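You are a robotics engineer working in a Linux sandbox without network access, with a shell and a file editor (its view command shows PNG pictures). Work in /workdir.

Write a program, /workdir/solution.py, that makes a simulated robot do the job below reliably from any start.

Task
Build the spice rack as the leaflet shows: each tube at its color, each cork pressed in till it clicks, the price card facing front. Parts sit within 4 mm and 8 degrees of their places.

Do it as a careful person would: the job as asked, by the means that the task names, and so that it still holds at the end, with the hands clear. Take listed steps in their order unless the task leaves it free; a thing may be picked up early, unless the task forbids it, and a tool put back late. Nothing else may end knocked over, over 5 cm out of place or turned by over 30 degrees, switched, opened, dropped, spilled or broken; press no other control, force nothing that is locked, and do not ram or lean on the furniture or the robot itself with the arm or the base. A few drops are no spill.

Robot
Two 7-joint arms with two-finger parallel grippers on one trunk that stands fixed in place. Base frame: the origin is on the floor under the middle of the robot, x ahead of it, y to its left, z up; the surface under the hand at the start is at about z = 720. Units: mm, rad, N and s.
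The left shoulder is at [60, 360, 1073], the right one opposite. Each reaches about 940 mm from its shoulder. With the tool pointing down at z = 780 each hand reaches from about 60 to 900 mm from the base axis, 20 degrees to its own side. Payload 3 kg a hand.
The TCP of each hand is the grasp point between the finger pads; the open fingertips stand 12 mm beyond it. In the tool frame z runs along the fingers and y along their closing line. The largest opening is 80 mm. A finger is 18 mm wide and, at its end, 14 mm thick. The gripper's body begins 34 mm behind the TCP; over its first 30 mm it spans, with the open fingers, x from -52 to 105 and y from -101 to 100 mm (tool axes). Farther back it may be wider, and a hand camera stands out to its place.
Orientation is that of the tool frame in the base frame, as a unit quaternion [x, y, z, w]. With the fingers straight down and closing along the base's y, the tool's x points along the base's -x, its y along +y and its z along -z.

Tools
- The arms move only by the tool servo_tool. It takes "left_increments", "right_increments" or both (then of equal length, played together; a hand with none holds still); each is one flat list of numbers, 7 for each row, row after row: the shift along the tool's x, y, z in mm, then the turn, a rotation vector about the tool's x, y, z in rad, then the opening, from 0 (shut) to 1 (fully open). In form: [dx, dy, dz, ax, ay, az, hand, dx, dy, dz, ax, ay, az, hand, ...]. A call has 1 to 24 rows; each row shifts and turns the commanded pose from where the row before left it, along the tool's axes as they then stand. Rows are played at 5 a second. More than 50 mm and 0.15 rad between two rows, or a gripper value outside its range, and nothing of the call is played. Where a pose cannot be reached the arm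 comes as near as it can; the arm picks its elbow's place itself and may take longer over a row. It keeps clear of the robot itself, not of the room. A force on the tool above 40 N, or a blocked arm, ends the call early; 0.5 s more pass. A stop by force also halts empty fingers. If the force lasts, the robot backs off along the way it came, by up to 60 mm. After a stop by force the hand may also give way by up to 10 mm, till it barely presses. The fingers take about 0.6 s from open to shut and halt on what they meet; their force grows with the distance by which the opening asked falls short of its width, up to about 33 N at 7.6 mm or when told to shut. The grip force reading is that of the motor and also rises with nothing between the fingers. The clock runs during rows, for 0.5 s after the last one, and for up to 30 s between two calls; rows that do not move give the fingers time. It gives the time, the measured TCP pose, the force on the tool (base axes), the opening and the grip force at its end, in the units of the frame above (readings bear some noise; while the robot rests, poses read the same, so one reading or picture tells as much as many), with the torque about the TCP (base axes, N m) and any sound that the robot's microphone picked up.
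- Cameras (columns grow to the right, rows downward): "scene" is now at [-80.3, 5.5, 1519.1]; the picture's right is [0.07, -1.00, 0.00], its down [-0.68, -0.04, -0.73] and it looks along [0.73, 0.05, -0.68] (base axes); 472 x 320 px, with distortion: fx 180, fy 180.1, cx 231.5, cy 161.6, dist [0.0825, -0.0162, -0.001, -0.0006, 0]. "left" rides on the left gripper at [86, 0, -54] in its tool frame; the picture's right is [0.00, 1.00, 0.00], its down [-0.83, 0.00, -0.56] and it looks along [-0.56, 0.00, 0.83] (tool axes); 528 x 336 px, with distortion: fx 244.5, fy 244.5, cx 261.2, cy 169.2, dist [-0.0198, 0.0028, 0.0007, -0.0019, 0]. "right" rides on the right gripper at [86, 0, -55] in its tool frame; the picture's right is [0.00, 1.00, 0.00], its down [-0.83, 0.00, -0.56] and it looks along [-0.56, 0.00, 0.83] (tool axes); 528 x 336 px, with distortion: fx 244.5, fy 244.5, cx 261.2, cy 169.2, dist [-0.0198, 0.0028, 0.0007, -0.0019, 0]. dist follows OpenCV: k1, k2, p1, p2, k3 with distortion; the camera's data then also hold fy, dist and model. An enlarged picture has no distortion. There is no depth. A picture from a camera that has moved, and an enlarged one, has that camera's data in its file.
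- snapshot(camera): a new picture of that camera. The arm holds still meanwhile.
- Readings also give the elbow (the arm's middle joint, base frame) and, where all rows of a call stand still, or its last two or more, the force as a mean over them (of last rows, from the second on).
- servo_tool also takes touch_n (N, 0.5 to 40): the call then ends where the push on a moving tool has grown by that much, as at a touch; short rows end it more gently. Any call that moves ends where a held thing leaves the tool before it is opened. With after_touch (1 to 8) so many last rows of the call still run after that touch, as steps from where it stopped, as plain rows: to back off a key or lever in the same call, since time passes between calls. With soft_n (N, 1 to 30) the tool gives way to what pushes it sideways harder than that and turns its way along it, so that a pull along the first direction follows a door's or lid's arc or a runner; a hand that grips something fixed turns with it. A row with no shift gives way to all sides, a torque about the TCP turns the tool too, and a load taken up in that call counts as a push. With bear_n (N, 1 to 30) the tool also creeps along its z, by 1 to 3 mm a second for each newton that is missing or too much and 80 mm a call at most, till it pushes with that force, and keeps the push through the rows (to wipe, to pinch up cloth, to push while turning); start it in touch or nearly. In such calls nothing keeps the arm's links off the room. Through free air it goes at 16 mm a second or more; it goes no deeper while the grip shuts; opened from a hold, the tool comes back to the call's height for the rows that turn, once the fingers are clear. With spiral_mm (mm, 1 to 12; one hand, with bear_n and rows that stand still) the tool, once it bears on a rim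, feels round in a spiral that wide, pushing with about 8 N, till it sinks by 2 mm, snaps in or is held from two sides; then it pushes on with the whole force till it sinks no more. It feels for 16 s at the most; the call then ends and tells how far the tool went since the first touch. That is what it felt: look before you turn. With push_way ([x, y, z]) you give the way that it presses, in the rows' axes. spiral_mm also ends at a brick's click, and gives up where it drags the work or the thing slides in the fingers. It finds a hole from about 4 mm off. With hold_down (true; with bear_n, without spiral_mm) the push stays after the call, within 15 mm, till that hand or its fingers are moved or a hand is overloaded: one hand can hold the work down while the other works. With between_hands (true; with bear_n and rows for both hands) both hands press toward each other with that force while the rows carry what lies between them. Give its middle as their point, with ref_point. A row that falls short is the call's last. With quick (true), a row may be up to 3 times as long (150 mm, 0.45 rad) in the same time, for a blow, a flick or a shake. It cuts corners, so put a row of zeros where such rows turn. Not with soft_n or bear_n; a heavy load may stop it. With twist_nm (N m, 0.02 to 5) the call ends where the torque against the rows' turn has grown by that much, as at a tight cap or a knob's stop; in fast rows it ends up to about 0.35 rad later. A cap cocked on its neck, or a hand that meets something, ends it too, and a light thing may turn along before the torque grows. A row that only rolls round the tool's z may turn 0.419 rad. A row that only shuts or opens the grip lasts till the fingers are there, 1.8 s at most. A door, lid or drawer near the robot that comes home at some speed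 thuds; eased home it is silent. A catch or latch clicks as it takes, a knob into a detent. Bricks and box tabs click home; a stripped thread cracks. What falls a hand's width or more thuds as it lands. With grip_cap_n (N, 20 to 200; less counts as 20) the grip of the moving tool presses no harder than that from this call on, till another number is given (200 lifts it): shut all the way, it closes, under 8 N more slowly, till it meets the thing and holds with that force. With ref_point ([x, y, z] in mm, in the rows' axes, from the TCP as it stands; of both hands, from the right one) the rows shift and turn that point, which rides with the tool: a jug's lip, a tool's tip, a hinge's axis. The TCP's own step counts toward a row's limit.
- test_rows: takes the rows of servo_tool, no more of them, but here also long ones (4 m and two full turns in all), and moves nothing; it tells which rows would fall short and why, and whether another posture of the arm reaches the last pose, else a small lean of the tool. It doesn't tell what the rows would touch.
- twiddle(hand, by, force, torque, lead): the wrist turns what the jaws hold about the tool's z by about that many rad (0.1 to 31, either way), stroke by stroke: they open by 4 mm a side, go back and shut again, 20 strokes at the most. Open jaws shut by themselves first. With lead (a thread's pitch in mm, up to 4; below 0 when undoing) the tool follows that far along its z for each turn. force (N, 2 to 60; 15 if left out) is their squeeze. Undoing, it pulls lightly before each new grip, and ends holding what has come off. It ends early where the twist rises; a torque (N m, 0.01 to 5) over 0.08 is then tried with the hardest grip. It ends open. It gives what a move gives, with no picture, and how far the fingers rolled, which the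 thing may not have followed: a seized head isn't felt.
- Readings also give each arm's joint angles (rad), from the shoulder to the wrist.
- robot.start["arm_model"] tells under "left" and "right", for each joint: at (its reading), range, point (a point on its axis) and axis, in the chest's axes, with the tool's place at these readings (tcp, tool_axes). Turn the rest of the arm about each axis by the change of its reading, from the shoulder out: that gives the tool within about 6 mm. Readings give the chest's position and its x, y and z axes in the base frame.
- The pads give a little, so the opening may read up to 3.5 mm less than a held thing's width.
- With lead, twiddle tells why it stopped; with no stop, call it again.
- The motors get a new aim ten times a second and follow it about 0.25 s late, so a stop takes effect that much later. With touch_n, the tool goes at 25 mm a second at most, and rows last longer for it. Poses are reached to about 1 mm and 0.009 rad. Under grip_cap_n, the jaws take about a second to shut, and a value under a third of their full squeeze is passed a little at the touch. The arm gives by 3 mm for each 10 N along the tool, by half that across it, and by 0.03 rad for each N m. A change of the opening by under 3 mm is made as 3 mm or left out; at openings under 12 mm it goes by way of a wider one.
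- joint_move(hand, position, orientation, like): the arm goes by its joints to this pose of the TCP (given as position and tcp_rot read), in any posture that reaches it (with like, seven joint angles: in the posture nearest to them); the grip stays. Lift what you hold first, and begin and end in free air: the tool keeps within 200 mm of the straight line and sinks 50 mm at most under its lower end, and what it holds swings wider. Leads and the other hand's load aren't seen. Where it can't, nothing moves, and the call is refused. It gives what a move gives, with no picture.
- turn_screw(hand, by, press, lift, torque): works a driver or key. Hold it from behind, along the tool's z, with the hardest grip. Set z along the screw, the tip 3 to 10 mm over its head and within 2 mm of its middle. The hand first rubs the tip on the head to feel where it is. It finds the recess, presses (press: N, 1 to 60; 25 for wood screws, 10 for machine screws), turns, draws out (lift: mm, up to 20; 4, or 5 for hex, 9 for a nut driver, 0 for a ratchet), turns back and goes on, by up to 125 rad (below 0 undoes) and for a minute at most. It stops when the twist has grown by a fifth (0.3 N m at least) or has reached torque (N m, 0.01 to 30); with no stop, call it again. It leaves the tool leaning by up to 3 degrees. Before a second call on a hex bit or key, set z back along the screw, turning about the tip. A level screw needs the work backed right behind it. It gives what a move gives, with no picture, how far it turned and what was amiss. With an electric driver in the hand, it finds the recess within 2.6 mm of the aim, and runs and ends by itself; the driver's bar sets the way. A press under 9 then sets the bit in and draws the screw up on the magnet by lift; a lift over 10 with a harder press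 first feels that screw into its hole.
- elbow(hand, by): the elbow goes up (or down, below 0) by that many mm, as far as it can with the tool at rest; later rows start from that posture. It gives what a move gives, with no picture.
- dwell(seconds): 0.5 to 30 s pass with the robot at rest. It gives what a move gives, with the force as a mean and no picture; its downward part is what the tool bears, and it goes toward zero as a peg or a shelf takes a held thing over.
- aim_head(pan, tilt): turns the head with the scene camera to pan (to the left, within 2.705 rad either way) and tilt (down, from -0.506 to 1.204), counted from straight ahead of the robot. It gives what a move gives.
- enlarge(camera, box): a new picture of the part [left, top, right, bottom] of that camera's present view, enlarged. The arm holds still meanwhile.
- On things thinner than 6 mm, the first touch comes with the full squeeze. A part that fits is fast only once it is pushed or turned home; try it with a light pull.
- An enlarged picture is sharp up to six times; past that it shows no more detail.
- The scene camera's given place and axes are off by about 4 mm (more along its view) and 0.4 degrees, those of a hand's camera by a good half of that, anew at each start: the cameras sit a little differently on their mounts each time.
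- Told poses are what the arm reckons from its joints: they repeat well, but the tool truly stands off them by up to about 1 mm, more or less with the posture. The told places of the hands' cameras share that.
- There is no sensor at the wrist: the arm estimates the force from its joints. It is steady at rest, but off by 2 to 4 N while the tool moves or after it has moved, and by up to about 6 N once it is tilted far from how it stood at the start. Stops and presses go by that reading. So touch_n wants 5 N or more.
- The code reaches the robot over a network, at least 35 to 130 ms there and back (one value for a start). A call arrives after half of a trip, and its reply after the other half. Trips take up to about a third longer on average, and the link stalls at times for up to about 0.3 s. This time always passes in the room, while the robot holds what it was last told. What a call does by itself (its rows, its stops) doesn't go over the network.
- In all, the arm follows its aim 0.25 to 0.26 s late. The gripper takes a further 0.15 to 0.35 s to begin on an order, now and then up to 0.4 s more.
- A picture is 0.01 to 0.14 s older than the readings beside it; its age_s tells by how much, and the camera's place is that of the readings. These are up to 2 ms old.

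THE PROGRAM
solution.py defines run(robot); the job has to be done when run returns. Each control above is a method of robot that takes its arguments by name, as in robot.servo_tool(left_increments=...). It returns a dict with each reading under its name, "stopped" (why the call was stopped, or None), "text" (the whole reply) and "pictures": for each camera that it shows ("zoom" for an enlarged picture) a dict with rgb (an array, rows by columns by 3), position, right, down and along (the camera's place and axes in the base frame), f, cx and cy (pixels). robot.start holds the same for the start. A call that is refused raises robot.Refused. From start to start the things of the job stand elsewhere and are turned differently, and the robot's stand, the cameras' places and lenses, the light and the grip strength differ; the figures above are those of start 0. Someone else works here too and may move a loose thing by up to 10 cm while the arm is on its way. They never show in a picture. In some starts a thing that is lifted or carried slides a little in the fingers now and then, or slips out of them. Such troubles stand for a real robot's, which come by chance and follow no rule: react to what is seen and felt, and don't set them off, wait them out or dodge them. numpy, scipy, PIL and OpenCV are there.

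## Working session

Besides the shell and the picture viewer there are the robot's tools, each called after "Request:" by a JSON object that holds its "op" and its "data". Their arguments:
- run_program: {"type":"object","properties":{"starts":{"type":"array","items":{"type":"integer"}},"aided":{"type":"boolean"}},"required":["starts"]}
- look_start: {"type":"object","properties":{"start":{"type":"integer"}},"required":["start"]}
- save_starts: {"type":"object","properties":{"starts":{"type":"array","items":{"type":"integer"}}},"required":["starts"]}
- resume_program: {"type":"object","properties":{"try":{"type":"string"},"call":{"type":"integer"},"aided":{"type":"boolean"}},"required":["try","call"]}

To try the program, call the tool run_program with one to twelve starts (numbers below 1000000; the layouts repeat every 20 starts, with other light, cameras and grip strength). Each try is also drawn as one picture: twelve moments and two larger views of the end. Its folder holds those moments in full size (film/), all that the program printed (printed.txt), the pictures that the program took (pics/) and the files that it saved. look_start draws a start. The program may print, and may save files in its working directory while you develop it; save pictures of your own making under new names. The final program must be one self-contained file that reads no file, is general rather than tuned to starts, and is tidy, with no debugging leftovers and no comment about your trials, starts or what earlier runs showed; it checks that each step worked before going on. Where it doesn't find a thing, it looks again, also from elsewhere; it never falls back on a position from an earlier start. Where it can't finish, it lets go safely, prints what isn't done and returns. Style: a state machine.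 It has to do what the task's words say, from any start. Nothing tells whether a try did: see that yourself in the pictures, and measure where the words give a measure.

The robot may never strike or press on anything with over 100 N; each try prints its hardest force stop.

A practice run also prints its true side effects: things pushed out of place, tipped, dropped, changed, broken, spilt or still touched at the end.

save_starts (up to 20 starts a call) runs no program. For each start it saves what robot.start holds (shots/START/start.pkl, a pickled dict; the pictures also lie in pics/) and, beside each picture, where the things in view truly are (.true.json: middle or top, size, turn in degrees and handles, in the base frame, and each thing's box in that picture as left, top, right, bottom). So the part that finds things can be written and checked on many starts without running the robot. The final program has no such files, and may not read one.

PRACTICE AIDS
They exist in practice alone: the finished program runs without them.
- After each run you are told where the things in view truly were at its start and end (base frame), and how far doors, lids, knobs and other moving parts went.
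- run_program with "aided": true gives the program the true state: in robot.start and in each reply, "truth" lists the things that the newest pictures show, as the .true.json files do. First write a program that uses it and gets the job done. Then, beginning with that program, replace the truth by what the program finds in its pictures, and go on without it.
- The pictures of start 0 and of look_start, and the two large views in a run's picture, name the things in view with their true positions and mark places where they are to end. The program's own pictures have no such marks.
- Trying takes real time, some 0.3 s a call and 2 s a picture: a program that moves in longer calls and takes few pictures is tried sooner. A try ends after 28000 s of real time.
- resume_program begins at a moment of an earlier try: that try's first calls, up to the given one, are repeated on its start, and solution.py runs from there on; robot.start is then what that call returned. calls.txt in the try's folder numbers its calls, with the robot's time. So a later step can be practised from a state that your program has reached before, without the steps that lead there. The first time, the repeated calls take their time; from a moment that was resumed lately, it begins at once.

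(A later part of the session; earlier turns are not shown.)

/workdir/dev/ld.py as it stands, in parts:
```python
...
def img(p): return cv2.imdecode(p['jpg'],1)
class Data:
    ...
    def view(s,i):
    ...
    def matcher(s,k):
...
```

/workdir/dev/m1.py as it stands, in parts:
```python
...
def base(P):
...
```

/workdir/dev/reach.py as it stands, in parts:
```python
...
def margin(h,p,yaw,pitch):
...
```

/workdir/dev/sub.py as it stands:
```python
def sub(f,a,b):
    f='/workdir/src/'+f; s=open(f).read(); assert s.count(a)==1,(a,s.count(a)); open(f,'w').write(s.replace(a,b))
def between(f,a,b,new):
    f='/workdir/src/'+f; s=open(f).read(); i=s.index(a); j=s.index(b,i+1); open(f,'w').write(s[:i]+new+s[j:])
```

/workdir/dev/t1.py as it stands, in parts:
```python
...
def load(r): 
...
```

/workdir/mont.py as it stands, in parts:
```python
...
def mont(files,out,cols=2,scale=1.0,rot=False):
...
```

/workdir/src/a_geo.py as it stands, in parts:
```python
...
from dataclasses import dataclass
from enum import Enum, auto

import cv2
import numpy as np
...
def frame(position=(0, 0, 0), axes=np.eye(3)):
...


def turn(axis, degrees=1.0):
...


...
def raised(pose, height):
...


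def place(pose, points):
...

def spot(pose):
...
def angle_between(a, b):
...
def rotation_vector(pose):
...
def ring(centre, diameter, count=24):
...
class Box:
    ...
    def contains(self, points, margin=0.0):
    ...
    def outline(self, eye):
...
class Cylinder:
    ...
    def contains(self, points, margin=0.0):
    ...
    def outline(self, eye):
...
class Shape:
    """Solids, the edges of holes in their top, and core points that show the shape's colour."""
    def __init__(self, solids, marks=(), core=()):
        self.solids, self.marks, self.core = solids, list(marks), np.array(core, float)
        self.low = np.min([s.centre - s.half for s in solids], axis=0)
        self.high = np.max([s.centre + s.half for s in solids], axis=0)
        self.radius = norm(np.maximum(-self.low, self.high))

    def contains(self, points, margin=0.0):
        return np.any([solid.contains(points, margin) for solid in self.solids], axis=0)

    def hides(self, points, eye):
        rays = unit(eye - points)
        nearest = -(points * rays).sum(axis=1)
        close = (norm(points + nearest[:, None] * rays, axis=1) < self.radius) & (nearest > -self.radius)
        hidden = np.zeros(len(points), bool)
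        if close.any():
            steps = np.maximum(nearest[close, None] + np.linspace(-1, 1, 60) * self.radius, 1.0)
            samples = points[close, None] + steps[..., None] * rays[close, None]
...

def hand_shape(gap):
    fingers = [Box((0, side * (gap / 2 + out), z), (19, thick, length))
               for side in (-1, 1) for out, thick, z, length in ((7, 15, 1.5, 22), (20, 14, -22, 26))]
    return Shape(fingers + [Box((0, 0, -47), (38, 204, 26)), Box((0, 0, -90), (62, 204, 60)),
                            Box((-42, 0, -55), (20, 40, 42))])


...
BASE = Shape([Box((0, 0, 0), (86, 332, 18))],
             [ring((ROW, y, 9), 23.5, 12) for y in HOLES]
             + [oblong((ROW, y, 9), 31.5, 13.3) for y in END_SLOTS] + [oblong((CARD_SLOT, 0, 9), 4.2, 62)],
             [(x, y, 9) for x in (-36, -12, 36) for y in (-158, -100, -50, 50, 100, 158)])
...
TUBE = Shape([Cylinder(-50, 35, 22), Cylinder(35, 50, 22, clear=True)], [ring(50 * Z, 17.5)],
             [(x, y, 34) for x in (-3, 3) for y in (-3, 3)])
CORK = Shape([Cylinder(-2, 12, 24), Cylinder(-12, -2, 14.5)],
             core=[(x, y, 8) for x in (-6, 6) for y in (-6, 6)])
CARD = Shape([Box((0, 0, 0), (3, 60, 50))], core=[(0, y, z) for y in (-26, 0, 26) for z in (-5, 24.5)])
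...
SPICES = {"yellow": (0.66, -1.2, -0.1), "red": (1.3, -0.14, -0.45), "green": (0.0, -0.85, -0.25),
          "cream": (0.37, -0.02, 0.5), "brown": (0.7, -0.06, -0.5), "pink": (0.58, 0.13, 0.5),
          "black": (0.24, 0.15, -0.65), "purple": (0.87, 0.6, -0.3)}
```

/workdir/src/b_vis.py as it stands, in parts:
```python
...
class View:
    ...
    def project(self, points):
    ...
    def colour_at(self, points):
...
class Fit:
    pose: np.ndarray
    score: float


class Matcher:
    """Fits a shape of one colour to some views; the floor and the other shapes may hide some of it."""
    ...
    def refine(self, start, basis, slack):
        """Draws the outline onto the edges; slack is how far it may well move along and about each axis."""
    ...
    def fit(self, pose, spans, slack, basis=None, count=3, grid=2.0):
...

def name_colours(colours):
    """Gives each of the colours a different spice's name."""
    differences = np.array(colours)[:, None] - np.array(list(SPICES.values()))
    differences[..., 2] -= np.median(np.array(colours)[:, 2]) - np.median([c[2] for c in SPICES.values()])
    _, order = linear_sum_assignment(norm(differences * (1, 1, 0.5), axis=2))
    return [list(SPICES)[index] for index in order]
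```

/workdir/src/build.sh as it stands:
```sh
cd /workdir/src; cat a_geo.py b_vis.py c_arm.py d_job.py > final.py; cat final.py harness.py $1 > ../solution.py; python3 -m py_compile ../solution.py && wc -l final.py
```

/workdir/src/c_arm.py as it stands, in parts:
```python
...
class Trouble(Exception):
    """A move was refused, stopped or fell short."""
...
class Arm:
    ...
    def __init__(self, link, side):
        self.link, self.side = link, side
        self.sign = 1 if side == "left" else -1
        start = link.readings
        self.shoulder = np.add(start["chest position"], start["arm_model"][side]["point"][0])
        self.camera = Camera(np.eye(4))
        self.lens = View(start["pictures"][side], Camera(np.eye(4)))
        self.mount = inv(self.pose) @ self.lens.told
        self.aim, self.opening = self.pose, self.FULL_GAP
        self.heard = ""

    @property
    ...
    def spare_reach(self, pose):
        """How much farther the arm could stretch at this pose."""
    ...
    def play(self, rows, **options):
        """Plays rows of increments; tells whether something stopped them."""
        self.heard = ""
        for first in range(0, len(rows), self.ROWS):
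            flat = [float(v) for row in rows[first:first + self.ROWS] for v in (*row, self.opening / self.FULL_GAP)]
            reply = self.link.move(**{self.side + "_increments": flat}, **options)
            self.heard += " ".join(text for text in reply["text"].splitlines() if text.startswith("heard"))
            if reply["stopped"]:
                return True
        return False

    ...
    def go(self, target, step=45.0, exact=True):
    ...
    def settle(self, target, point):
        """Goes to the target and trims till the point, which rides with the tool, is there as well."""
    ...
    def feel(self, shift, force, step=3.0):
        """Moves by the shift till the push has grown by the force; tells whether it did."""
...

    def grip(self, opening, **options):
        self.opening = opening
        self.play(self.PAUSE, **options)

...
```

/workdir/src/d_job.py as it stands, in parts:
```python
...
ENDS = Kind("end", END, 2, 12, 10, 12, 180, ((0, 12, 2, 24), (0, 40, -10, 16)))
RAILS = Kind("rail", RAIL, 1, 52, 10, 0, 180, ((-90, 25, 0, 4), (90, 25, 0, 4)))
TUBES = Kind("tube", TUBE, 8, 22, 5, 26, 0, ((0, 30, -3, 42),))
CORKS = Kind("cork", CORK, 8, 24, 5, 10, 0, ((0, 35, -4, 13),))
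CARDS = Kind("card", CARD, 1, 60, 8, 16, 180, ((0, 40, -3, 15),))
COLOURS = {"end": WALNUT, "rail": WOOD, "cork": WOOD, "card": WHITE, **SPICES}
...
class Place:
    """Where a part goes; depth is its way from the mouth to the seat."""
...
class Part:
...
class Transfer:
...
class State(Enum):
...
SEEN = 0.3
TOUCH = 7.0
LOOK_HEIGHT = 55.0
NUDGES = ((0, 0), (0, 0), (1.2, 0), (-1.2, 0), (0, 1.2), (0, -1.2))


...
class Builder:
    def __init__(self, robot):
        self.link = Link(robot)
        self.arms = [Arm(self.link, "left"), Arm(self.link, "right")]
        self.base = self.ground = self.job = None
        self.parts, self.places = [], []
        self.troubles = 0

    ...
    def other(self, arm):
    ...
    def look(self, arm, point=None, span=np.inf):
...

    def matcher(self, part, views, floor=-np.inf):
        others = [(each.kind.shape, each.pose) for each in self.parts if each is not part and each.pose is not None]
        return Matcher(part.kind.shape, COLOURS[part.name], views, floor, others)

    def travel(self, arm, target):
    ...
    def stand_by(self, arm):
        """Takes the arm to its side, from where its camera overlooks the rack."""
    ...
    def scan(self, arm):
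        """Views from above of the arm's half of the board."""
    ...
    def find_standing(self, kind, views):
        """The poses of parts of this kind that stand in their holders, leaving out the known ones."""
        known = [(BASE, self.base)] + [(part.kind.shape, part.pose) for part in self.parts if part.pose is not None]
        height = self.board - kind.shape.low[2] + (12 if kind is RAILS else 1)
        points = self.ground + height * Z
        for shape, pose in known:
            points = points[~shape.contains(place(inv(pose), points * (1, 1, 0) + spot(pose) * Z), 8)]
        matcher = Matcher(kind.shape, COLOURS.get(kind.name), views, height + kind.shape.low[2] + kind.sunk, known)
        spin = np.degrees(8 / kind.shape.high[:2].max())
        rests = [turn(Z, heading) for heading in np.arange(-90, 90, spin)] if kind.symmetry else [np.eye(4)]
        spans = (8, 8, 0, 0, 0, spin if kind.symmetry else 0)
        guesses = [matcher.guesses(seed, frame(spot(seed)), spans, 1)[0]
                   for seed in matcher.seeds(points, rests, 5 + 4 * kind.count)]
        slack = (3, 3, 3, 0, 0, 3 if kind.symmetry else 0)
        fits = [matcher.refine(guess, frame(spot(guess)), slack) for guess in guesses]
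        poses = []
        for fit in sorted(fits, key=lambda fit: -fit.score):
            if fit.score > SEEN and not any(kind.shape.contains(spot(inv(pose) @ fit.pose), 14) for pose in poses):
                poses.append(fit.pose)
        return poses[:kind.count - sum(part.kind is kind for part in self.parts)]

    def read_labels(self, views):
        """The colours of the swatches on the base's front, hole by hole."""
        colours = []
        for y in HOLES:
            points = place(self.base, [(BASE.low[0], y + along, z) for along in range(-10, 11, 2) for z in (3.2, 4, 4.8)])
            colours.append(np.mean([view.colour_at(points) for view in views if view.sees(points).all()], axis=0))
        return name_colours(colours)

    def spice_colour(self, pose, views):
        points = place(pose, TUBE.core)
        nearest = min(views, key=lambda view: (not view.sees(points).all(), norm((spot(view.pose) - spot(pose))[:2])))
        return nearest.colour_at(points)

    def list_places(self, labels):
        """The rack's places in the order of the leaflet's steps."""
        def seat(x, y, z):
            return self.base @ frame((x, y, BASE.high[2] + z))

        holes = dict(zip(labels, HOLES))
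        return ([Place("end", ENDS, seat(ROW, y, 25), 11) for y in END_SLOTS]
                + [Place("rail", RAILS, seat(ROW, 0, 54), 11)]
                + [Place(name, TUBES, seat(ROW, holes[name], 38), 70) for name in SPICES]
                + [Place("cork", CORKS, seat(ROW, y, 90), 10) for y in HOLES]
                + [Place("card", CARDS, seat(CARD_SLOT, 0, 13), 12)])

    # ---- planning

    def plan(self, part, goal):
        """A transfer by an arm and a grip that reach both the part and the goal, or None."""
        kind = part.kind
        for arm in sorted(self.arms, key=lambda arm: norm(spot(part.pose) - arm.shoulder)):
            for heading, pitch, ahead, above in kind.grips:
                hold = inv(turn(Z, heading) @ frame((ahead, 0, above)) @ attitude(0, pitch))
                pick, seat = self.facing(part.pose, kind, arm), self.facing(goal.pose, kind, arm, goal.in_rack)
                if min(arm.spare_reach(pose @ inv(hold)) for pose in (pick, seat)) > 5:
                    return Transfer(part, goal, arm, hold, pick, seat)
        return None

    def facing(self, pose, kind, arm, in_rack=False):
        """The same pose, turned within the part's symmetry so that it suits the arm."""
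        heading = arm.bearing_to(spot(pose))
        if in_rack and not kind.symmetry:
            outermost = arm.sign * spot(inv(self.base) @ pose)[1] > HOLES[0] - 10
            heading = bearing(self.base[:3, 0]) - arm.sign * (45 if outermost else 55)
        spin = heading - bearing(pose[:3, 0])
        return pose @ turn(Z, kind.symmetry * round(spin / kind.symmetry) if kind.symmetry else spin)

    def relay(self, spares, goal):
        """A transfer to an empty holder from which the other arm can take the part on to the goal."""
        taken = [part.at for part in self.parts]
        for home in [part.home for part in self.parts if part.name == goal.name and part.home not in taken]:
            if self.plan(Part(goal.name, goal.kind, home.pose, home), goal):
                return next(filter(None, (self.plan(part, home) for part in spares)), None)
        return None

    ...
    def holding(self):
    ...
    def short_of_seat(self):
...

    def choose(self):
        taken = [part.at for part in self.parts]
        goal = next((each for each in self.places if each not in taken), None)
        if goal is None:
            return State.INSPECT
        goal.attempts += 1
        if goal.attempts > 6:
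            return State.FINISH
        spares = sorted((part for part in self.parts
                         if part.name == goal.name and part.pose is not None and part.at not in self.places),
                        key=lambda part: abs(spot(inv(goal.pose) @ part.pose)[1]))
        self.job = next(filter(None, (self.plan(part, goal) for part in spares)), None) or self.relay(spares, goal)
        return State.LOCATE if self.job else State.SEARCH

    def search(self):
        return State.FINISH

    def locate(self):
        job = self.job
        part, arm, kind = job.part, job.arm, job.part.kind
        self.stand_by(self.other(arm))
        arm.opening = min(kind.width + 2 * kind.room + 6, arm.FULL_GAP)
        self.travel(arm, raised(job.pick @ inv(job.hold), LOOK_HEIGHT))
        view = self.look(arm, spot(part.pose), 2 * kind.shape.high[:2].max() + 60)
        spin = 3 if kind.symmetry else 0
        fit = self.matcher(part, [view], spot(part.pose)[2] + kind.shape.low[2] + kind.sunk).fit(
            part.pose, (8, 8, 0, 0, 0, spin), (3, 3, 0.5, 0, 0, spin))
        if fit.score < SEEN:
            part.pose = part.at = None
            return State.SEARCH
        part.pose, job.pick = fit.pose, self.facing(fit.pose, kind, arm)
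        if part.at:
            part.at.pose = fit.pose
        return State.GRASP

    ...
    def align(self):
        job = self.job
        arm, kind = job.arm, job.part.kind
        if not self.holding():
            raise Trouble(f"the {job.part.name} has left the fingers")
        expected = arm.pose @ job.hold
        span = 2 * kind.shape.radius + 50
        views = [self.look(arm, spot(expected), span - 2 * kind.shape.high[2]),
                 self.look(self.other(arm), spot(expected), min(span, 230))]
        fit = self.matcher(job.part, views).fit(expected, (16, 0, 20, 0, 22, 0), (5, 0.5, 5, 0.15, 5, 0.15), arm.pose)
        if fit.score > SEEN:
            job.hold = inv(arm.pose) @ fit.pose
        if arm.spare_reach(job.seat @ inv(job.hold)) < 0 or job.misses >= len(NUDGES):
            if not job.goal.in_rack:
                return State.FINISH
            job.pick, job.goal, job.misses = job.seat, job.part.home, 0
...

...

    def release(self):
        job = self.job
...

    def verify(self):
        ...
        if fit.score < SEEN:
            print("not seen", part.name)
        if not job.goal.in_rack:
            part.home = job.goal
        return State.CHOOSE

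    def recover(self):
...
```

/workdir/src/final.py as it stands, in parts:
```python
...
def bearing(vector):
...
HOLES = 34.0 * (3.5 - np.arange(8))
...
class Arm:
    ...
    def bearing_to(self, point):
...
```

```bash
cd /workdir; cat > /tmp/ed.py <<'E'
exec(open('/workdir/dev/sub.py').read())
sub('a_geo.py','''CORK = Shape([Cylinder(-2, 12, 24), Cylinder(-12, -2, 14.5)],
             core=[(x, y, 8) for x in (-6, 6) for y in (-6, 6)])''','''CORK = Shape([Cylinder(-2, 11, 24.2), Cylinder(-12, -2, 16.6)], [ring(12 * Z, 22)],
             [(x, y, 8) for x in (-6, 6) for y in (-6, 6)])''')
sub('a_geo.py','''Box((-42, 0, -55), (20, 40, 42))])
''','''Box((-39, 0, -67), (26, 40, 42))])


CAMERA_BODY = Shape([Box((88, 0, -58), (34, 44, 42))])
''')
sub('a_geo.py','''        self.radius = norm(np.maximum(-self.low, self.high))
''','''        self.radius = norm(np.maximum(-self.low, self.high))

    @cached_property
    def edge_points(self):
        return np.vstack([solid.outline(np.full(3, far))[:, :3] for solid in self.solids for far in (-1e3, 1e3)])

    def meets(self, other, pose, margin):
        """Whether the other shape, at this pose in the own frame, comes within the margin."""
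        return norm(spot(pose)) < self.radius + other.radius + margin and (
            self.contains(place(pose, other.edge_points), margin).any()
            or other.contains(place(inv(pose), self.edge_points), margin).any())
''')
sub('a_geo.py','from enum import Enum, auto\n','from enum import Enum, auto\nfrom functools import cached_property\n')
E
python3 /tmp/ed.py; sh src/build.sh; cat > dev/t5.py <<'E'
exec(open('/workdir/dev/ld.py').read())
np.set_printoptions(precision=1)
for run in sys.argv[1:]:
    D=Data(run); print(run)
    for k,f in enumerate(D.fits):
        if f['state']!='align': continue
        m=D.matcher(k); B=f['basis']
        a=m.refine(f['pose'],B,(1.5,0.5,1.5,0.15,0,0.15))
        b=m.fit(f['pose'],f['spans'],f['slack'],B)
        def d(p):
            e=inv(B)@p@inv(f['pose'])@B; return f"{spot(inv(B)@p)-spot(inv(B)@f['pose'])} r{rotation_vector(e)[1]:5.1f} tilt {angle_between(p[:3,2],Z):.1f}"
        t=f['truth']; ok=norm(spot(b.pose)-t['centre'])<6
        if f['shape']=='CORK' or abs(b.score-a.score)>0.015: print(k,f['shape'],f"still {a.score:.2f} {d(a.pose)} | free {b.score:.2f} {d(b.pose)}", f"true tilt {t['tilt']}" if ok else '')
E
python3 dev/t5.py 013_start0 013_start1 013_start2
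```

```text
1043 final.py
013_start0
18 END still 0.61 [1.2 0.4 0.4] r -0.0 tilt 0.1 | free 0.63 [ 1.6  0.4 -0.1] r  0.5 tilt 0.4 true tilt 0
21 END still 0.53 [ 0.5  0.4 -0.1] r  0.0 tilt 0.2 | free 0.67 [ 0.1  1.4 -0.4] r -0.2 tilt 0.4 true tilt 0
30 TUBE still 0.37 [1.1 0.  0.9] r  0.0 tilt 0.1 | free 0.40 [0.9 0.1 1.1] r  0.9 tilt 0.9 true tilt 1
33 TUBE still 0.34 [ 1.7  0.5 -0.5] r -0.0 tilt 0.4 | free 0.38 [ 2.4  0.6 -2. ] r  0.6 tilt 0.5 true tilt 1
36 TUBE still 0.41 [1.7 0.4 0.7] r  0.0 tilt 0.1 | free 0.42 [1.9 0.8 0.9] r  0.2 tilt 0.2 true tilt 1
39 TUBE still 0.40 [0.6 1.  1. ] r  0.0 tilt 0.3 | free 0.41 [0.5 1.1 1.1] r  0.2 tilt 0.5 true tilt 1
51 CORK still 0.47 [ 0.9  0.4 -1. ] r -0.0 tilt 0.1 | free 0.50 [ 1.3  0.9 -0.3] r  7.2 tilt 7.2 true tilt 2
52 CORK still 0.49 [ 0.   0.4 -0.2] r  0.0 tilt 0.2 | free 0.49 [-0.   0.3 -0.3] r -1.3 tilt 1.1 true tilt 2
55 CORK still 0.58 [ 0.5 -0.3 -0.5] r  0.0 tilt 0.1 | free 0.59 [ 0.6 -0.2 -0.4] r -3.3 tilt 3.4 
58 CORK still 0.50 [-0.3  0.6 -0.8] r -0.0 tilt 0.1 | free 0.56 [-0.3  1.  -0.7] r  1.8 tilt 1.7 
61 CORK still 0.47 [ 0.6 -0.2 -1.6] r -0.0 tilt 0.1 | free 0.56 [ 1.5 -0.2 -3. ] r -3.8 tilt 3.7 true tilt 0
62 CORK still 0.61 [ 0.2  0.  -0.2] r  0.0 tilt 0.1 | free 0.62 [ 0.2  0.  -0.2] r  0.4 tilt 0.3 true tilt 6
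63 CORK still 0.56 [-0.6 -0.   0.2] r -0.0 tilt 0.3 | free 0.58 [-1.6  0.1  0.8] r -2.0 tilt 1.9 true tilt 5
64 CORK still 0.57 [-0.1 -0.1 -0.4] r -0.0 tilt 0.1 | free 0.57 [ 0.3 -0.1 -0.3] r 10.5 tilt 10.4 true tilt 8
65 CORK still 0.58 [-0.1  0.1 -0.2] r -0.0 tilt 0.2 | free 0.59 [ 0.2  0.2 -0.1] r  7.7 tilt 7.6 true tilt 6
66 CORK still 0.60 [ 0.3 -0.  -0.3] r -0.0 tilt 0.0 | free 0.61 [ 0.5 -0.   0.1] r  3.4 tilt 3.5 true tilt 6
67 CORK still 0.62 [-0.3 -0.4 -0.3] r -0.0 tilt 0.3 | free 0.62 [-0.3 -0.4 -0.3] r -0.2 tilt 0.2 true tilt 5
013_start1
18 END still 0.79 [ 1.2  0.1 -1.6] r -0.0 tilt 0.1 | free 0.83 [ 1.5  0.1 -2.3] r -0.6 tilt 0.6 true tilt 0
30 RAIL still 0.36 [ 1.2  0.2 -0. ] r  0.0 tilt 0.2 | free 0.66 [-0.  -0.2  3.3] r  0.2 tilt 0.3 true tilt 0
33 TUBE still 0.52 [-1.6  0.3 -1.2] r  0.0 tilt 0.0 | free 0.56 [-1.4  0.4 -1.9] r -0.1 tilt 0.0 true tilt 0
36 TUBE still 0.40 [-0.2  0.1 -1.3] r -0.0 tilt 0.0 | free 0.58 [-8.4  0.5 12.5] r  1.5 tilt 1.5 true tilt 0
39 TUBE still 0.47 [-0.4  0.5 -1.2] r  0.0 tilt 0.0 | free 0.50 [-1.3  0.7  0.6] r  1.3 tilt 1.3 true tilt 0
42 TUBE still 0.43 [-0.6  0.2 -0.4] r  0.0 tilt 0.1 | free 0.51 [ 0.1  0.4 -2. ] r  0.6 tilt 0.5 true tilt 0
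46 TUBE still 0.40 [-0.3  0.8 -0.4] r -0.0 tilt 0.1 | free 0.50 [ 0.5  0.8 -1.7] r  0.5 tilt 0.6 true tilt 1
49 TUBE still 0.48 [-0.8  0.8  0.3] r -0.0 tilt 0.1 | free 0.57 [-1.4  0.7  0.2] r  1.0 tilt 1.0 true tilt 0
52 TUBE still 0.40 [-0.8  0.3 -0.5] r  0.0 tilt 0.3 | free 0.53 [-1.7  0.6  0.1] r  1.0 tilt 1.1 true tilt 0
53 TUBE still 0.52 [0.2 0.1 0.1] r  0.0 tilt 0.4 | free 0.55 [ 1.3  0.1 -1.8] r -0.9 tilt 0.7 true tilt 1
57 TUBE still 0.46 [-1.1  0.2 -1.3] r  0.0 tilt 0.2 | free 0.52 [-0.6  0.4 -2.1] r  0.2 tilt 0.3 true tilt 0
61 CORK still 0.52 [ 0.9  0.2 -1.4] r  0.0 tilt 0.1 | free 0.58 [ 0.9  0.6 -1.3] r  3.7 tilt 3.6 true tilt 1
64 CORK still 0.57 [ 1.4 -0.2 -1.3] r -0.0 tilt 0.3 | free 0.62 [ 1.5 -0.3 -1.5] r -3.9 tilt 4.1 
65 CORK still 0.58 [ 0.2 -0.1 -0.4] r -0.0 tilt 1.3 | free 0.57 [-0.   0.2  0. ] r  6.2 tilt 5.0 
013_start2
18 END still 0.69 [-0.4  0.5 -1. ] r  0.0 tilt 0.1 | free 0.74 [-0.2  0.5 -1.5] r -1.0 tilt 1.0 true tilt 0
36 TUBE still 0.50 [-0.8 -0.7 -1.2] r -0.0 tilt 0.3 | free 0.46 [-1.6 -0.5  0.7] r  1.2 tilt 1.1 true tilt 1
51 TUBE still 0.51 [-0.  -0.9 -0.8] r -0.0 tilt 0.3 | free 0.49 [-0.9 -0.8  0.5] r  0.5 tilt 0.7 true tilt 1
54 CORK still 0.57 [-0.1 -0.2 -1.1] r  0.0 tilt 0.1 | free 0.57 [-0.1 -0.2 -1.1] r -0.1 tilt 0.1 true tilt 0
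57 CORK still 0.60 [ 0.1  0.3 -0.9] r  0.0 tilt 0.2 | free 0.59 [ 0.1  0.4 -0.9] r -0.3 tilt 0.3 
58 CORK still 0.60 [-0.1  0.4 -0.3] r  0.0 tilt 0.3 | free 0.58 [-0.   0.4 -0.1] r  5.8 tilt 5.7 
59 CORK still 0.60 [-0.6  0.  -0.5] r -0.0 tilt 0.2 | free 0.61 [-0.5 -0.  -0.4] r  3.8 tilt 3.9 
60 CORK still 0.58 [ 0.2 -0.1 -0.1] r -0.0 tilt 0.3 | free 0.58 [ 0.1 -0.2  0.1] r  3.7 tilt 3.5 
61 CORK still 0.60 [-0.2  0.1 -0.4] r -0.0 tilt 0.2 | free 0.60 [-0.3  0.1 -0.3] r  4.0 tilt 4.1 
64 CORK still 0.59 [-0.2 -0.6 -1.1] r  0.0 tilt 0.1 | free 0.60 [-0.2 -0.5 -0.9] r  1.7 tilt 1.9 
67 CORK still 0.58 [ 0.6  0.8 -1.8] r -0.0 tilt 0.3 | free 0.58 [ 0.6  0.8 -1.9] r  1.0 tilt 1.2 
68 CORK still 0.58 [-0.1 -0.2  0.1] r  0.0 tilt 0.1 | free 0.60 [-0.1 -0.3  0.2] r  2.5 tilt 2.5 
69 CORK still 0.58 [0.1 0.1 0.1] r -0.0 tilt 0.1 | free 0.58 [0.1 0.  0.2] r  1.4 tilt 1.4 
70 CORK still 0.59 [ 0.   0.1 -0.6] r  0.0 tilt 0.1 | free 0.59 [ 0.4  0.2 -1. ] r -0.6 tilt 0.6 
71 CORK still 0.60 [-0.2 -0.1 -0.2] r -0.0 tilt 0.3 | free 0.60 [-0.3 -0.1 -0.2] r  0.8 tilt 0.8 
72 CORK still 0.60 [0.1 0.2 0. ] r  0.0 tilt 0.1 | free 0.59 [-0.1  0.   0.2] r  3.0 tilt 3.0 
73 CORK still 0.58 [-0.1  0.1 -0.4] r  0.0 tilt 0.1 | free 0.59 [-0.2  0.1 -0.3] r  1.3 tilt 1.1 
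```

```bash
cd /workdir; cat dev/t3.py | head -40; cat > dev/v1.py <<'E'
exec(open('/workdir/dev/ld.py').read())
D=Data('013_start0')
print([(i,p['side'],p['state']) for i,p in enumerate(D.pics[:15])])
ims=[]
for i in (1,3,5,10,11,13):
    v=D.view(i); im=v.img.copy(); c=v.project(np.array([667,-175,754.])); cv2.circle(im,tuple(int(x) for x in c),45,(0,255,255),1); ims.append(im)
mont(ims,'/tmp/a.png',3,1.0,True)
E
python3 dev/v1.py
```

```text
exec(open('dev/ld.py').read())
class R: pass
for run in sys.argv[1:]:
    D=Data(run); V=[D.view(i) for i in range(14)]
    r=R(); r.start=pickle.load(open('shots/0/start.pkl','rb')); b=Builder(r)
    t=time.time(); b.ground=b.find_board(V[:2]); b.base=b.find_base(V[:2]); print(spot(b.base),time.time()-t); b.base=D.base; tops=V[6:14]
    for y in HOLES: print('label',np.mean([v.colour_at(place(b.base,[(BASE.low[0],y+a,z) for a in range(-10,11,2) for z in (3.2,4,4.8)])) for v in V[2:4]],axis=0))
    for kind in (RAILS, ENDS, CARDS, CORKS, TUBES):
        t=time.time(); poses=b.find_standing(kind,tops)
        names = name_colours([b.spice_colour(pose, tops) for pose in poses]) if kind is TUBES else [kind.name] * 8
        print(kind.name,len(poses),round(time.time()-t,1),[(n,np.round(spot(p)-spot(b.base)+(812,70,738)).astype(int).tolist()) for n,p in zip(names,poses)])
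        for n,p in zip(names,poses): b.parts.append(Part(n,kind,p,None))
[(0, 'left', 'survey'), (1, 'right', 'survey'), (2, 'left', 'survey'), (3, 'right', 'survey'), (4, 'left', 'survey'), (5, 'right', 'survey'), (6, 'left', 'survey'), (7, 'left', 'survey'), (8, 'left', 'survey'), (9, 'left', 'survey'), (10, 'right', 'survey'), (11, 'right', 'survey'), (12, 'right', 'survey'), (13, 'right', 'survey'), (14, 'left', 'locate')]
```

View /tmp/a.png

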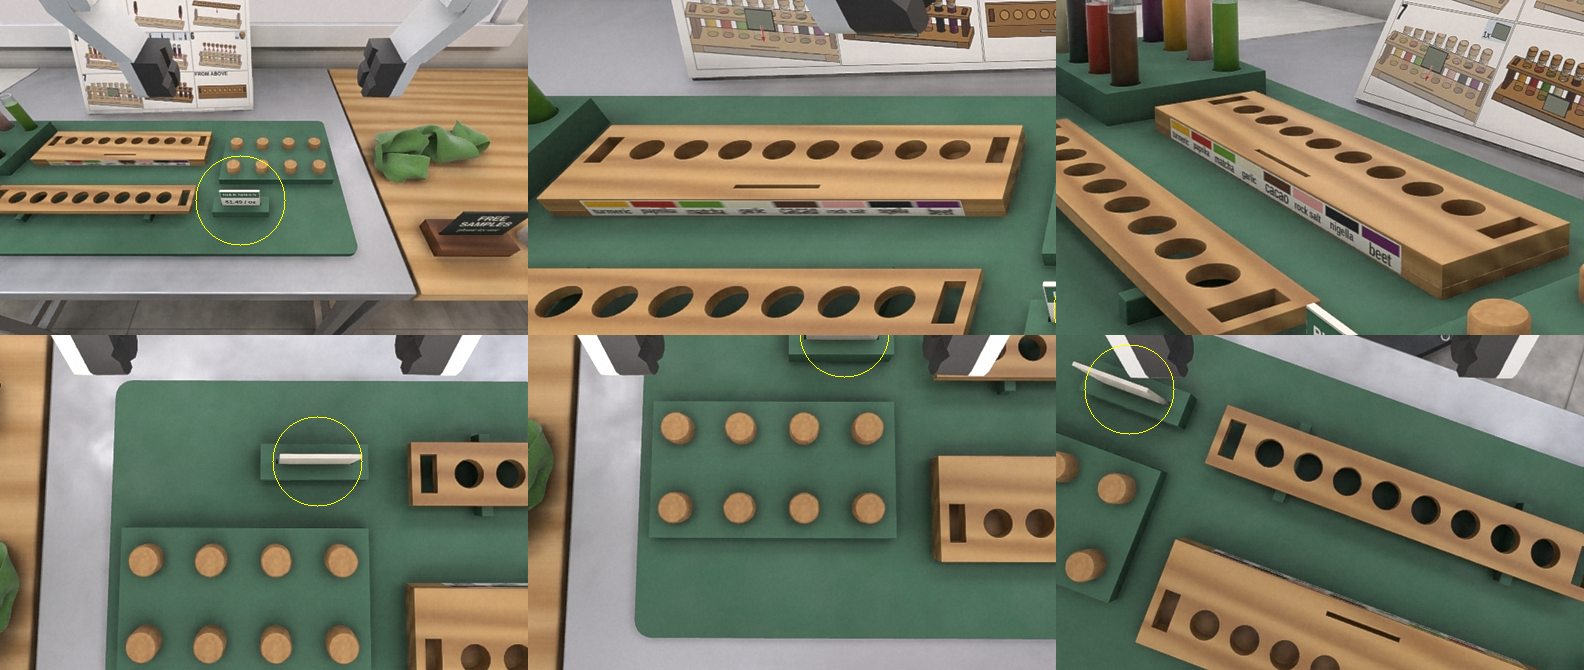

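```bash
cd /workdir; cat > /tmp/ed.py <<'E'
exec(open('/workdir/dev/sub.py').read())
between('b_vis.py','def name_colours','\n\n\n' if False else '    return [list(SPICES)','''def name_colours(colours, names):
    """Gives each of the colours a different one of the spices' names."""
    colours, known = np.reshape(colours, (-1, 3)), np.array([SPICES[name] for name in names])
    differences = colours[:, None] - known
    if len(colours) > 4:
        differences[..., 2] -= np.median(colours[:, 2]) - np.median(known[:, 2])
    _, order = linear_sum_assignment(norm(differences * (1, 1, 0.5), axis=2))
''')
sub('b_vis.py','[list(SPICES)[index] for index in order]','[names[index] for index in order]')
sub('c_arm.py','''        self.heard = ""
        for first''','''        for first''')
sub('c_arm.py','''            self.heard += " ".join(text for text in reply["text"].splitlines() if text.startswith("heard"))
''','''            sounds = [text for text in reply["text"].splitlines() if text.startswith("heard")]
            self.clicked |= any("snap" in sound or "click" in sound for sound in sounds)
''')
sub('c_arm.py','''        self.heard = ""
''','''        self.clicked = False
''')
sub('c_arm.py','''    def grip(self''','''    def spiral(self, width, force):
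        """Feels round for a hole under the held part and pushes the part down into it."""
        self.play(self.PAUSE, spiral_mm=width, bear_n=force, push_way=(-Z @ self.pose[:3, :3]).tolist())
        self.aim = frame(spot(self.pose), self.aim[:3, :3])

    def grip(self''')
sub('d_job.py','''((0, 35, -4, 13),))''','''((0, 35, -4, 13), (0, 25, -3, 13)))''')
sub('d_job.py','''60, 8, 16, 180, ((0, 40, -3, 15),))''','''60, 8, 16, 360, ((0, 45, -3, 15),))''')
sub('d_job.py','''    pose: np.ndarray
    home: Place
    at: Place = None''','''    pose: np.ndarray = None
    home: Place = None
    at: Place = None''')
sub('d_job.py','''NUDGES = ((0, 0), (0, 0), (1.2, 0), (-1.2, 0), (0, 1.2), (0, -1.2))
''','''MOST_MISSES = 3
''')
sub('d_job.py','''        return poses[:kind.count - sum(part.kind is kind for part in self.parts)]
''','''        return poses

    def take_stock(self, views):
        """Looks in the views for the parts whose places aren't known."""
        for kind in (RAILS, ENDS, CARDS, CORKS, TUBES):
            missing = [part for part in self.parts if part.kind is kind and part.pose is None]
            poses = self.find_standing(kind, views)[:len(missing)] if missing else []
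            if not poses:
                continue
            if kind is TUBES:
                names = name_colours([self.spice_colour(pose, views) for pose in poses], [p.name for p in missing])
                missing = [next(part for part in missing if part.name == name) for name in names]
            height = np.median([spot(pose)[2] for pose in poses])
            for part, pose in zip(missing, poses):
                part.pose = raised(pose, height - spot(pose)[2])
                if kind is CARDS and not self.shows_print(part.pose):
                    part.pose = part.pose @ turn(Z, 180)
                part.at = Place(part.name, kind, part.pose, kind.sunk, in_rack=False)
                part.home = part.home or part.at

    def shows_print(self, pose):
        """Whether the card's side toward the robot is the printed one, which has a dark band at the top."""
        arm = min(self.arms, key=lambda arm: norm(spot(arm.pose) - spot(pose)))
        view = self.look(arm, spot(pose), 100)
        band, paper = (view.colour_at(place(pose, [(-1.5, y, z) for y in range(-26, 27, 4) for z in heights]))[2]
                       for heights in ((11, 16, 21), (-6, -2, 2)))
        return band < paper - 0.25
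''')
sub('d_job.py','return name_colours(colours)','return name_colours(colours, list(SPICES))')
sub('d_job.py','''                if min(arm.spare_reach(pose @ inv(hold)) for pose in (pick, seat)) > 5:
                    return Transfer(part, goal, arm, hold, pick, seat)
        return None
''','''                if all(self.within_reach(arm, pose @ inv(hold), part, 5) for pose in (pick, seat)):
                    return Transfer(part, goal, arm, hold, pick, seat)
        return None

    def within_reach(self, arm, pose, part, margin):
        """Whether the arm gets to the pose with its hand clear of the other parts, both by the margin."""
        return arm.spare_reach(pose) > margin and not any(
            HAND_BODY.meets(shape, inv(pose) @ other, margin) for shape, other in self.scene(part))
''')
sub('d_job.py','''    def matcher(self, part, views, floor=-np.inf):
        others = [(each.kind.shape, each.pose) for each in self.parts if each is not part and each.pose is not None]
        return Matcher(part.kind.shape, COLOURS[part.name], views, floor, others)
''','''    def scene(self, without=None):
        """The shapes and poses of the base and of the parts whose places are known."""
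        return [(BASE, self.base)] + [(part.kind.shape, part.pose) for part in self.parts
                                      if part is not without and part.pose is not None]

    def matcher(self, part, views, floor=-np.inf):
        return Matcher(part.kind.shape, COLOURS[part.name], views, floor, self.scene(part)[1:])
''')
sub('d_job.py','''        known = [(BASE, self.base)] + [(part.kind.shape, part.pose) for part in self.parts if part.pose is not None]
''','''        known = self.scene()
''')
between('a_geo.py','def hand_shape','HOLES =','''PALM = [Box((0, 0, -47), (38, 204, 26)), Box((0, 0, -90), (62, 204, 60)), Box((-39, 0, -67), (26, 40, 42))]
HAND_BODY = Shape(PALM + [Box((88, 0, -58), (34, 44, 42))])


def fingers(gap):
    return [Box((0, side * (gap / 2 + out), z), (19, thick, length))
            for side in (-1, 1) for out, thick, z, length in ((7, 15, 1.5, 22), (20, 14, -22, 26))]


def hand_shape(gap):
    return Shape(fingers(gap) + PALM)


''')
between('d_job.py','''        for kind in (RAILS, ENDS, CARDS, CORKS, TUBES):
            poses = self.find_standing(kind, tops)''','''    def choose''','''        self.parts = [Part(each.name, each.kind) for each in self.places]
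        self.take_stock(tops)
        return State.CHOOSE

''')
between('d_job.py','    def search(self)','    def locate','''    def search(self):
        self.searches += 1
        for arm in self.arms:
            self.stand_by(arm)
        self.take_stock([view for arm in self.arms for view in self.scan(arm)])
        return State.CHOOSE

''')
sub('d_job.py','self.troubles = 0','self.troubles = self.searches = 0')
between('d_job.py','''        fit = self.matcher(job.part, views).fit(expected''','''    def release''','''        matcher = self.matcher(job.part, views)
        slid = matcher.fit(expected, (16, 0, 20, 0, 0, 0), (5, 0.5, 5, 0.15, 0, 0.15), arm.pose)
        swung = matcher.fit(expected, (16, 0, 20, 0, 22, 0), (5, 0.5, 5, 0.15, 5, 0.15), arm.pose)
        fit = swung if swung.score > slid.score + 1.8 / kind.shape.radius else slid
        if fit.score > SEEN:
            job.hold = inv(arm.pose) @ fit.pose
        if job.misses < MOST_MISSES and self.within_reach(arm, job.seat @ inv(job.hold), job.part, 0):
            return State.INSERT
        if not job.goal.in_rack:
            return State.FINISH
        job.pick, job.goal, job.misses = job.seat, job.part.home, 0
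        job.seat = self.facing(job.goal.pose, kind, arm)
        return State.CARRY

    def insert(self):
        job = self.job
        arm, kind = job.arm, job.part.kind
        above = raised(job.seat, job.goal.depth + 5)
        arm.settle(above @ inv(job.hold), place(above, kind.shape.low * Z))
        arm.clicked = False
        arm.feel(-Z * (self.short_of_seat() + 4), TOUCH)
        if self.holding() and self.short_of_seat() > SEATED:
            arm.spiral(4, 8)
        if not self.holding():
            raise Trouble(f"the {job.part.name} has left the fingers")
        if self.short_of_seat() < SEATED:
            return State.PRESS if kind is CORKS and job.goal.in_rack else State.RELEASE
        job.misses += 1
        arm.go(raised(arm.aim, job.goal.depth + 20 - self.short_of_seat()), 8)
        return State.ALIGN

    def press(self):
        arm = self.job.arm
        for force in (22, 30):
            if not arm.clicked:
                arm.feel(-40 * Z, force, 2)
        return State.RELEASE

''')
sub('d_job.py','MOST_MISSES = 3\n','MOST_MISSES = 3\nSEATED = 5.5\n')
sub('d_job.py','''            print("not seen", part.name)
''','''            print("not seen", part.name)
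        elif part.kind is TUBES and job.goal.in_rack:
            cork = min((each for each in self.places if each.kind is CORKS), key=lambda each: norm(spot(each.pose) - spot(fit.pose)))
            cork.pose[:2, 3] = place(fit.pose, TUBE.high * Z)[:2]
''')
E
python3 /tmp/ed.py; sh src/build.sh; cat > dev/t6.py <<'E'
exec(open('dev/ld.py').read())
class R: pass
r=R(); r.start=pickle.load(open('shots/0/start.pkl','rb')); b=Builder(r)
b.base=frame((812,70,738)); b.places=b.list_places(list(SPICES)); b.parts=[Part(e.name,e.kind) for e in b.places]
T=dict(yellow=(857,393),red=(767,341),green=(857,289),cream=(767,445),brown=(767,289),pink=(857,341),black=(767,393),purple=(857,445))
P=[(672,305,767),(672,375,767),(677,70,745)]+[(*T[n],779) for n in SPICES]+[(x,y,744) for x in (747,812) for y in (-155,-207,-259,-311)]+[(667,-175,754)]
for p,q in zip(b.parts,P):
    p.pose=frame(q); p.at=p.home=Place(p.name,p.kind,p.pose,p.kind.sunk,False)
def margin(shape,pose,part):
    for m in range(0,16):
        if any(shape.meets(s,inv(pose)@o,m) for s,o in b.scene(part)): return m-1
    return 15
if __name__=='__main__':
  while True:
    t=time.time(); s=b.choose(); t=time.time()-t
    if s is not State.LOCATE: print(s); break
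    j=b.job; k=j.part.kind; F=Shape(fingers(k.width+2*k.room))
    a,c=j.pick@inv(j.hold),j.seat@inv(j.hold)
    print(f"{j.part.name:7s}{j.arm.side:6s}{spot(j.pick)} -> {spot(j.seat)} pitch {angle_between(-Z,a[:3,2]):.0f} reach {j.arm.spare_reach(a):.0f} {j.arm.spare_reach(c):.0f} body {margin(HAND_BODY,a,j.part)} {margin(HAND_BODY,c,j.part)} fingers {margin(F,a,j.part)} {margin(F,c,j.part)} {t:.1f}s")
    j.part.pose,j.part.at=j.seat,j.goal
    if not j.goal.in_rack: j.part.home=j.goal
E
python3 dev/t6.py
```

```text
1097 final.py
end    left  [672. 305. 767.] -> [824. -82. 772.] pitch 40 reach 273 12 body 15 15 fingers 15 15 0.0s
end    left  [672. 375. 767.] -> [824. 222. 772.] pitch 12 reach 224 63 body 14 7 fingers 15 15 0.0s
rail   left  [677.  70. 745.] -> [824.  70. 801.] pitch 25 reach 138 11 body 15 15 fingers 15 15 0.0s
yellow left  [857. 393. 779.] -> [824. 189. 785.] pitch 30 reach 93 96 body 7 13 fingers -1 3 0.0s
red    left  [767. 341. 779.] -> [824. 155. 785.] pitch 30 reach 182 82 body 15 9 fingers 0 0 0.0s
green  left  [857. 289. 779.] -> [824. 121. 785.] pitch 30 reach 91 75 body 5 9 fingers -1 0 0.0s
cream  left  [767. 445. 779.] -> [824.  87. 785.] pitch 30 reach 177 66 body 15 9 fingers -1 0 0.0s
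brown  left  [767. 289. 779.] -> [824.  53. 785.] pitch 30 reach 179 56 body 13 9 fingers 15 0 0.0s
pink   left  [857. 341. 779.] -> [824.  19. 785.] pitch 30 reach 94 44 body 15 9 fingers 15 0 0.0s
black  left  [767. 393. 779.] -> [824. -15. 785.] pitch 30 reach 181 32 body 15 9 fingers 15 0 0.0s
purple left  [857. 445. 779.] -> [824. -49. 785.] pitch 30 reach 89 18 body 15 9 fingers 15 0 0.0s
State.SEARCH
```

```bash
cd /workdir; cat > /tmp/ed.py <<'E'
exec(open('/workdir/dev/sub.py').read())
between('d_job.py','''                pick, seat = self.facing(part.pose''','    def within_reach','''                pick = self.facing(part.pose, part, arm, hold)
                seat = None if pick is None else self.facing(goal.pose, part, arm, hold, goal.in_rack)
                if seat is not None:
                    return Transfer(part, goal, arm, hold, pick, seat)
        return None

''')
between('d_job.py','    def facing','    def relay','''    def facing(self, pose, part, arm, hold, in_rack=False, margin=4):
        """The same pose, turned within the part's symmetry so that the arm can hold it there, or None."""
        symmetry = part.kind.symmetry
        spin = arm.bearing_to(spot(pose)) - bearing(pose[:3, 0])
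        if symmetry:
            spins = [symmetry * round(spin / symmetry)]
        elif in_rack:
            outermost = arm.sign * spot(inv(self.base) @ pose)[1] > HOLES[0] - 10
            spins = [bearing(self.base[:3, 0]) - arm.sign * (45 if outermost else 55) - bearing(pose[:3, 0])]
        else:
            spins = spin + np.array([0, 8, -8, 16, -16, 30, -30])
        poses = (pose @ turn(Z, spin) for spin in spins)
        return next((pose for pose in poses if self.within_reach(arm, pose @ inv(hold), part, margin)), None)

''')
sub('d_job.py','''            part.pose, (8, 8, 0, 0, 0, spin)''','''            job.pick, (8, 8, 0, 0, 0, spin)''')
sub('d_job.py','''part.pose, job.pick = fit.pose, self.facing(fit.pose, kind, arm)''','''part.pose = job.pick = fit.pose''')
sub('d_job.py','''        if not job.goal.in_rack:
            return State.FINISH
        job.pick, job.goal, job.misses = job.seat, job.part.home, 0
        job.seat = self.facing(job.goal.pose, kind, arm)
''','''        home = self.facing(job.part.home.pose, job.part, arm, job.hold, margin=0)
        if job.goal is job.part.home or home is None:
            return State.FINISH
        job.pick, job.seat, job.goal, job.misses = job.seat, home, job.part.home, 0
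''')
sub('d_job.py','''((0, 35, -4, 13), (0, 25, -3, 13))''','''((0, 30, -3.5, 13), (0, 36, -4, 13), (0, 22, -3, 13))''')
sub('d_job.py','''self.plan(Part(goal.name, goal.kind, home.pose, home), goal)''','''self.plan(Part(goal.name, goal.kind, home.pose), goal)''')
E
python3 /tmp/ed.py; sh src/build.sh; python3 dev/t6.py | tail -13
```

```text
1103 final.py
purple left  [857. 445. 779.] -> [824. -49. 785.] pitch 30 reach 89 18 body 15 9 fingers 15 0 0.0s
cork   left  [ 747. -155.  744.] -> [824. 189. 837.] pitch 30 reach 19 100 body 6 15 fingers 7 5 0.0s
cork   right [ 812. -155.  744.] -> [ 747. -155.  744.] pitch 30 reach 96 147 body 6 8 fingers 4 8 0.1s
cork   left  [ 747. -155.  744.] -> [824. 155. 837.] pitch 30 reach 19 85 body 6 15 fingers 7 2 0.0s
cork   right [ 747. -207.  744.] -> [ 747. -155.  744.] pitch 30 reach 167 147 body 7 8 fingers 3 15 0.1s
cork   left  [ 747. -155.  744.] -> [824. 121. 837.] pitch 30 reach 19 78 body 6 15 fingers 14 2 0.0s
cork   right [ 812. -207.  744.] -> [824.  87. 837.] pitch 30 reach 108 4 body 12 15 fingers 3 4 0.0s
cork   right [ 747. -259.  744.] -> [824.  53. 837.] pitch 30 reach 177 19 body 10 15 fingers 3 4 0.0s
cork   right [ 812. -259.  744.] -> [824.  19. 837.] pitch 30 reach 116 34 body 11 15 fingers 4 4 0.0s
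cork   right [ 747. -311.  744.] -> [824. -15. 837.] pitch 30 reach 182 46 body 15 15 fingers 15 4 0.0s
cork   right [ 812. -311.  744.] -> [824. -49. 837.] pitch 30 reach 121 65 body 15 15 fingers 15 0 0.0s
card   right [ 667. -175.  754.] -> [782.  70. 760.] pitch 45 reach 243 47 body 15 7 fingers 15 12 0.0s
State.INSPECT
```

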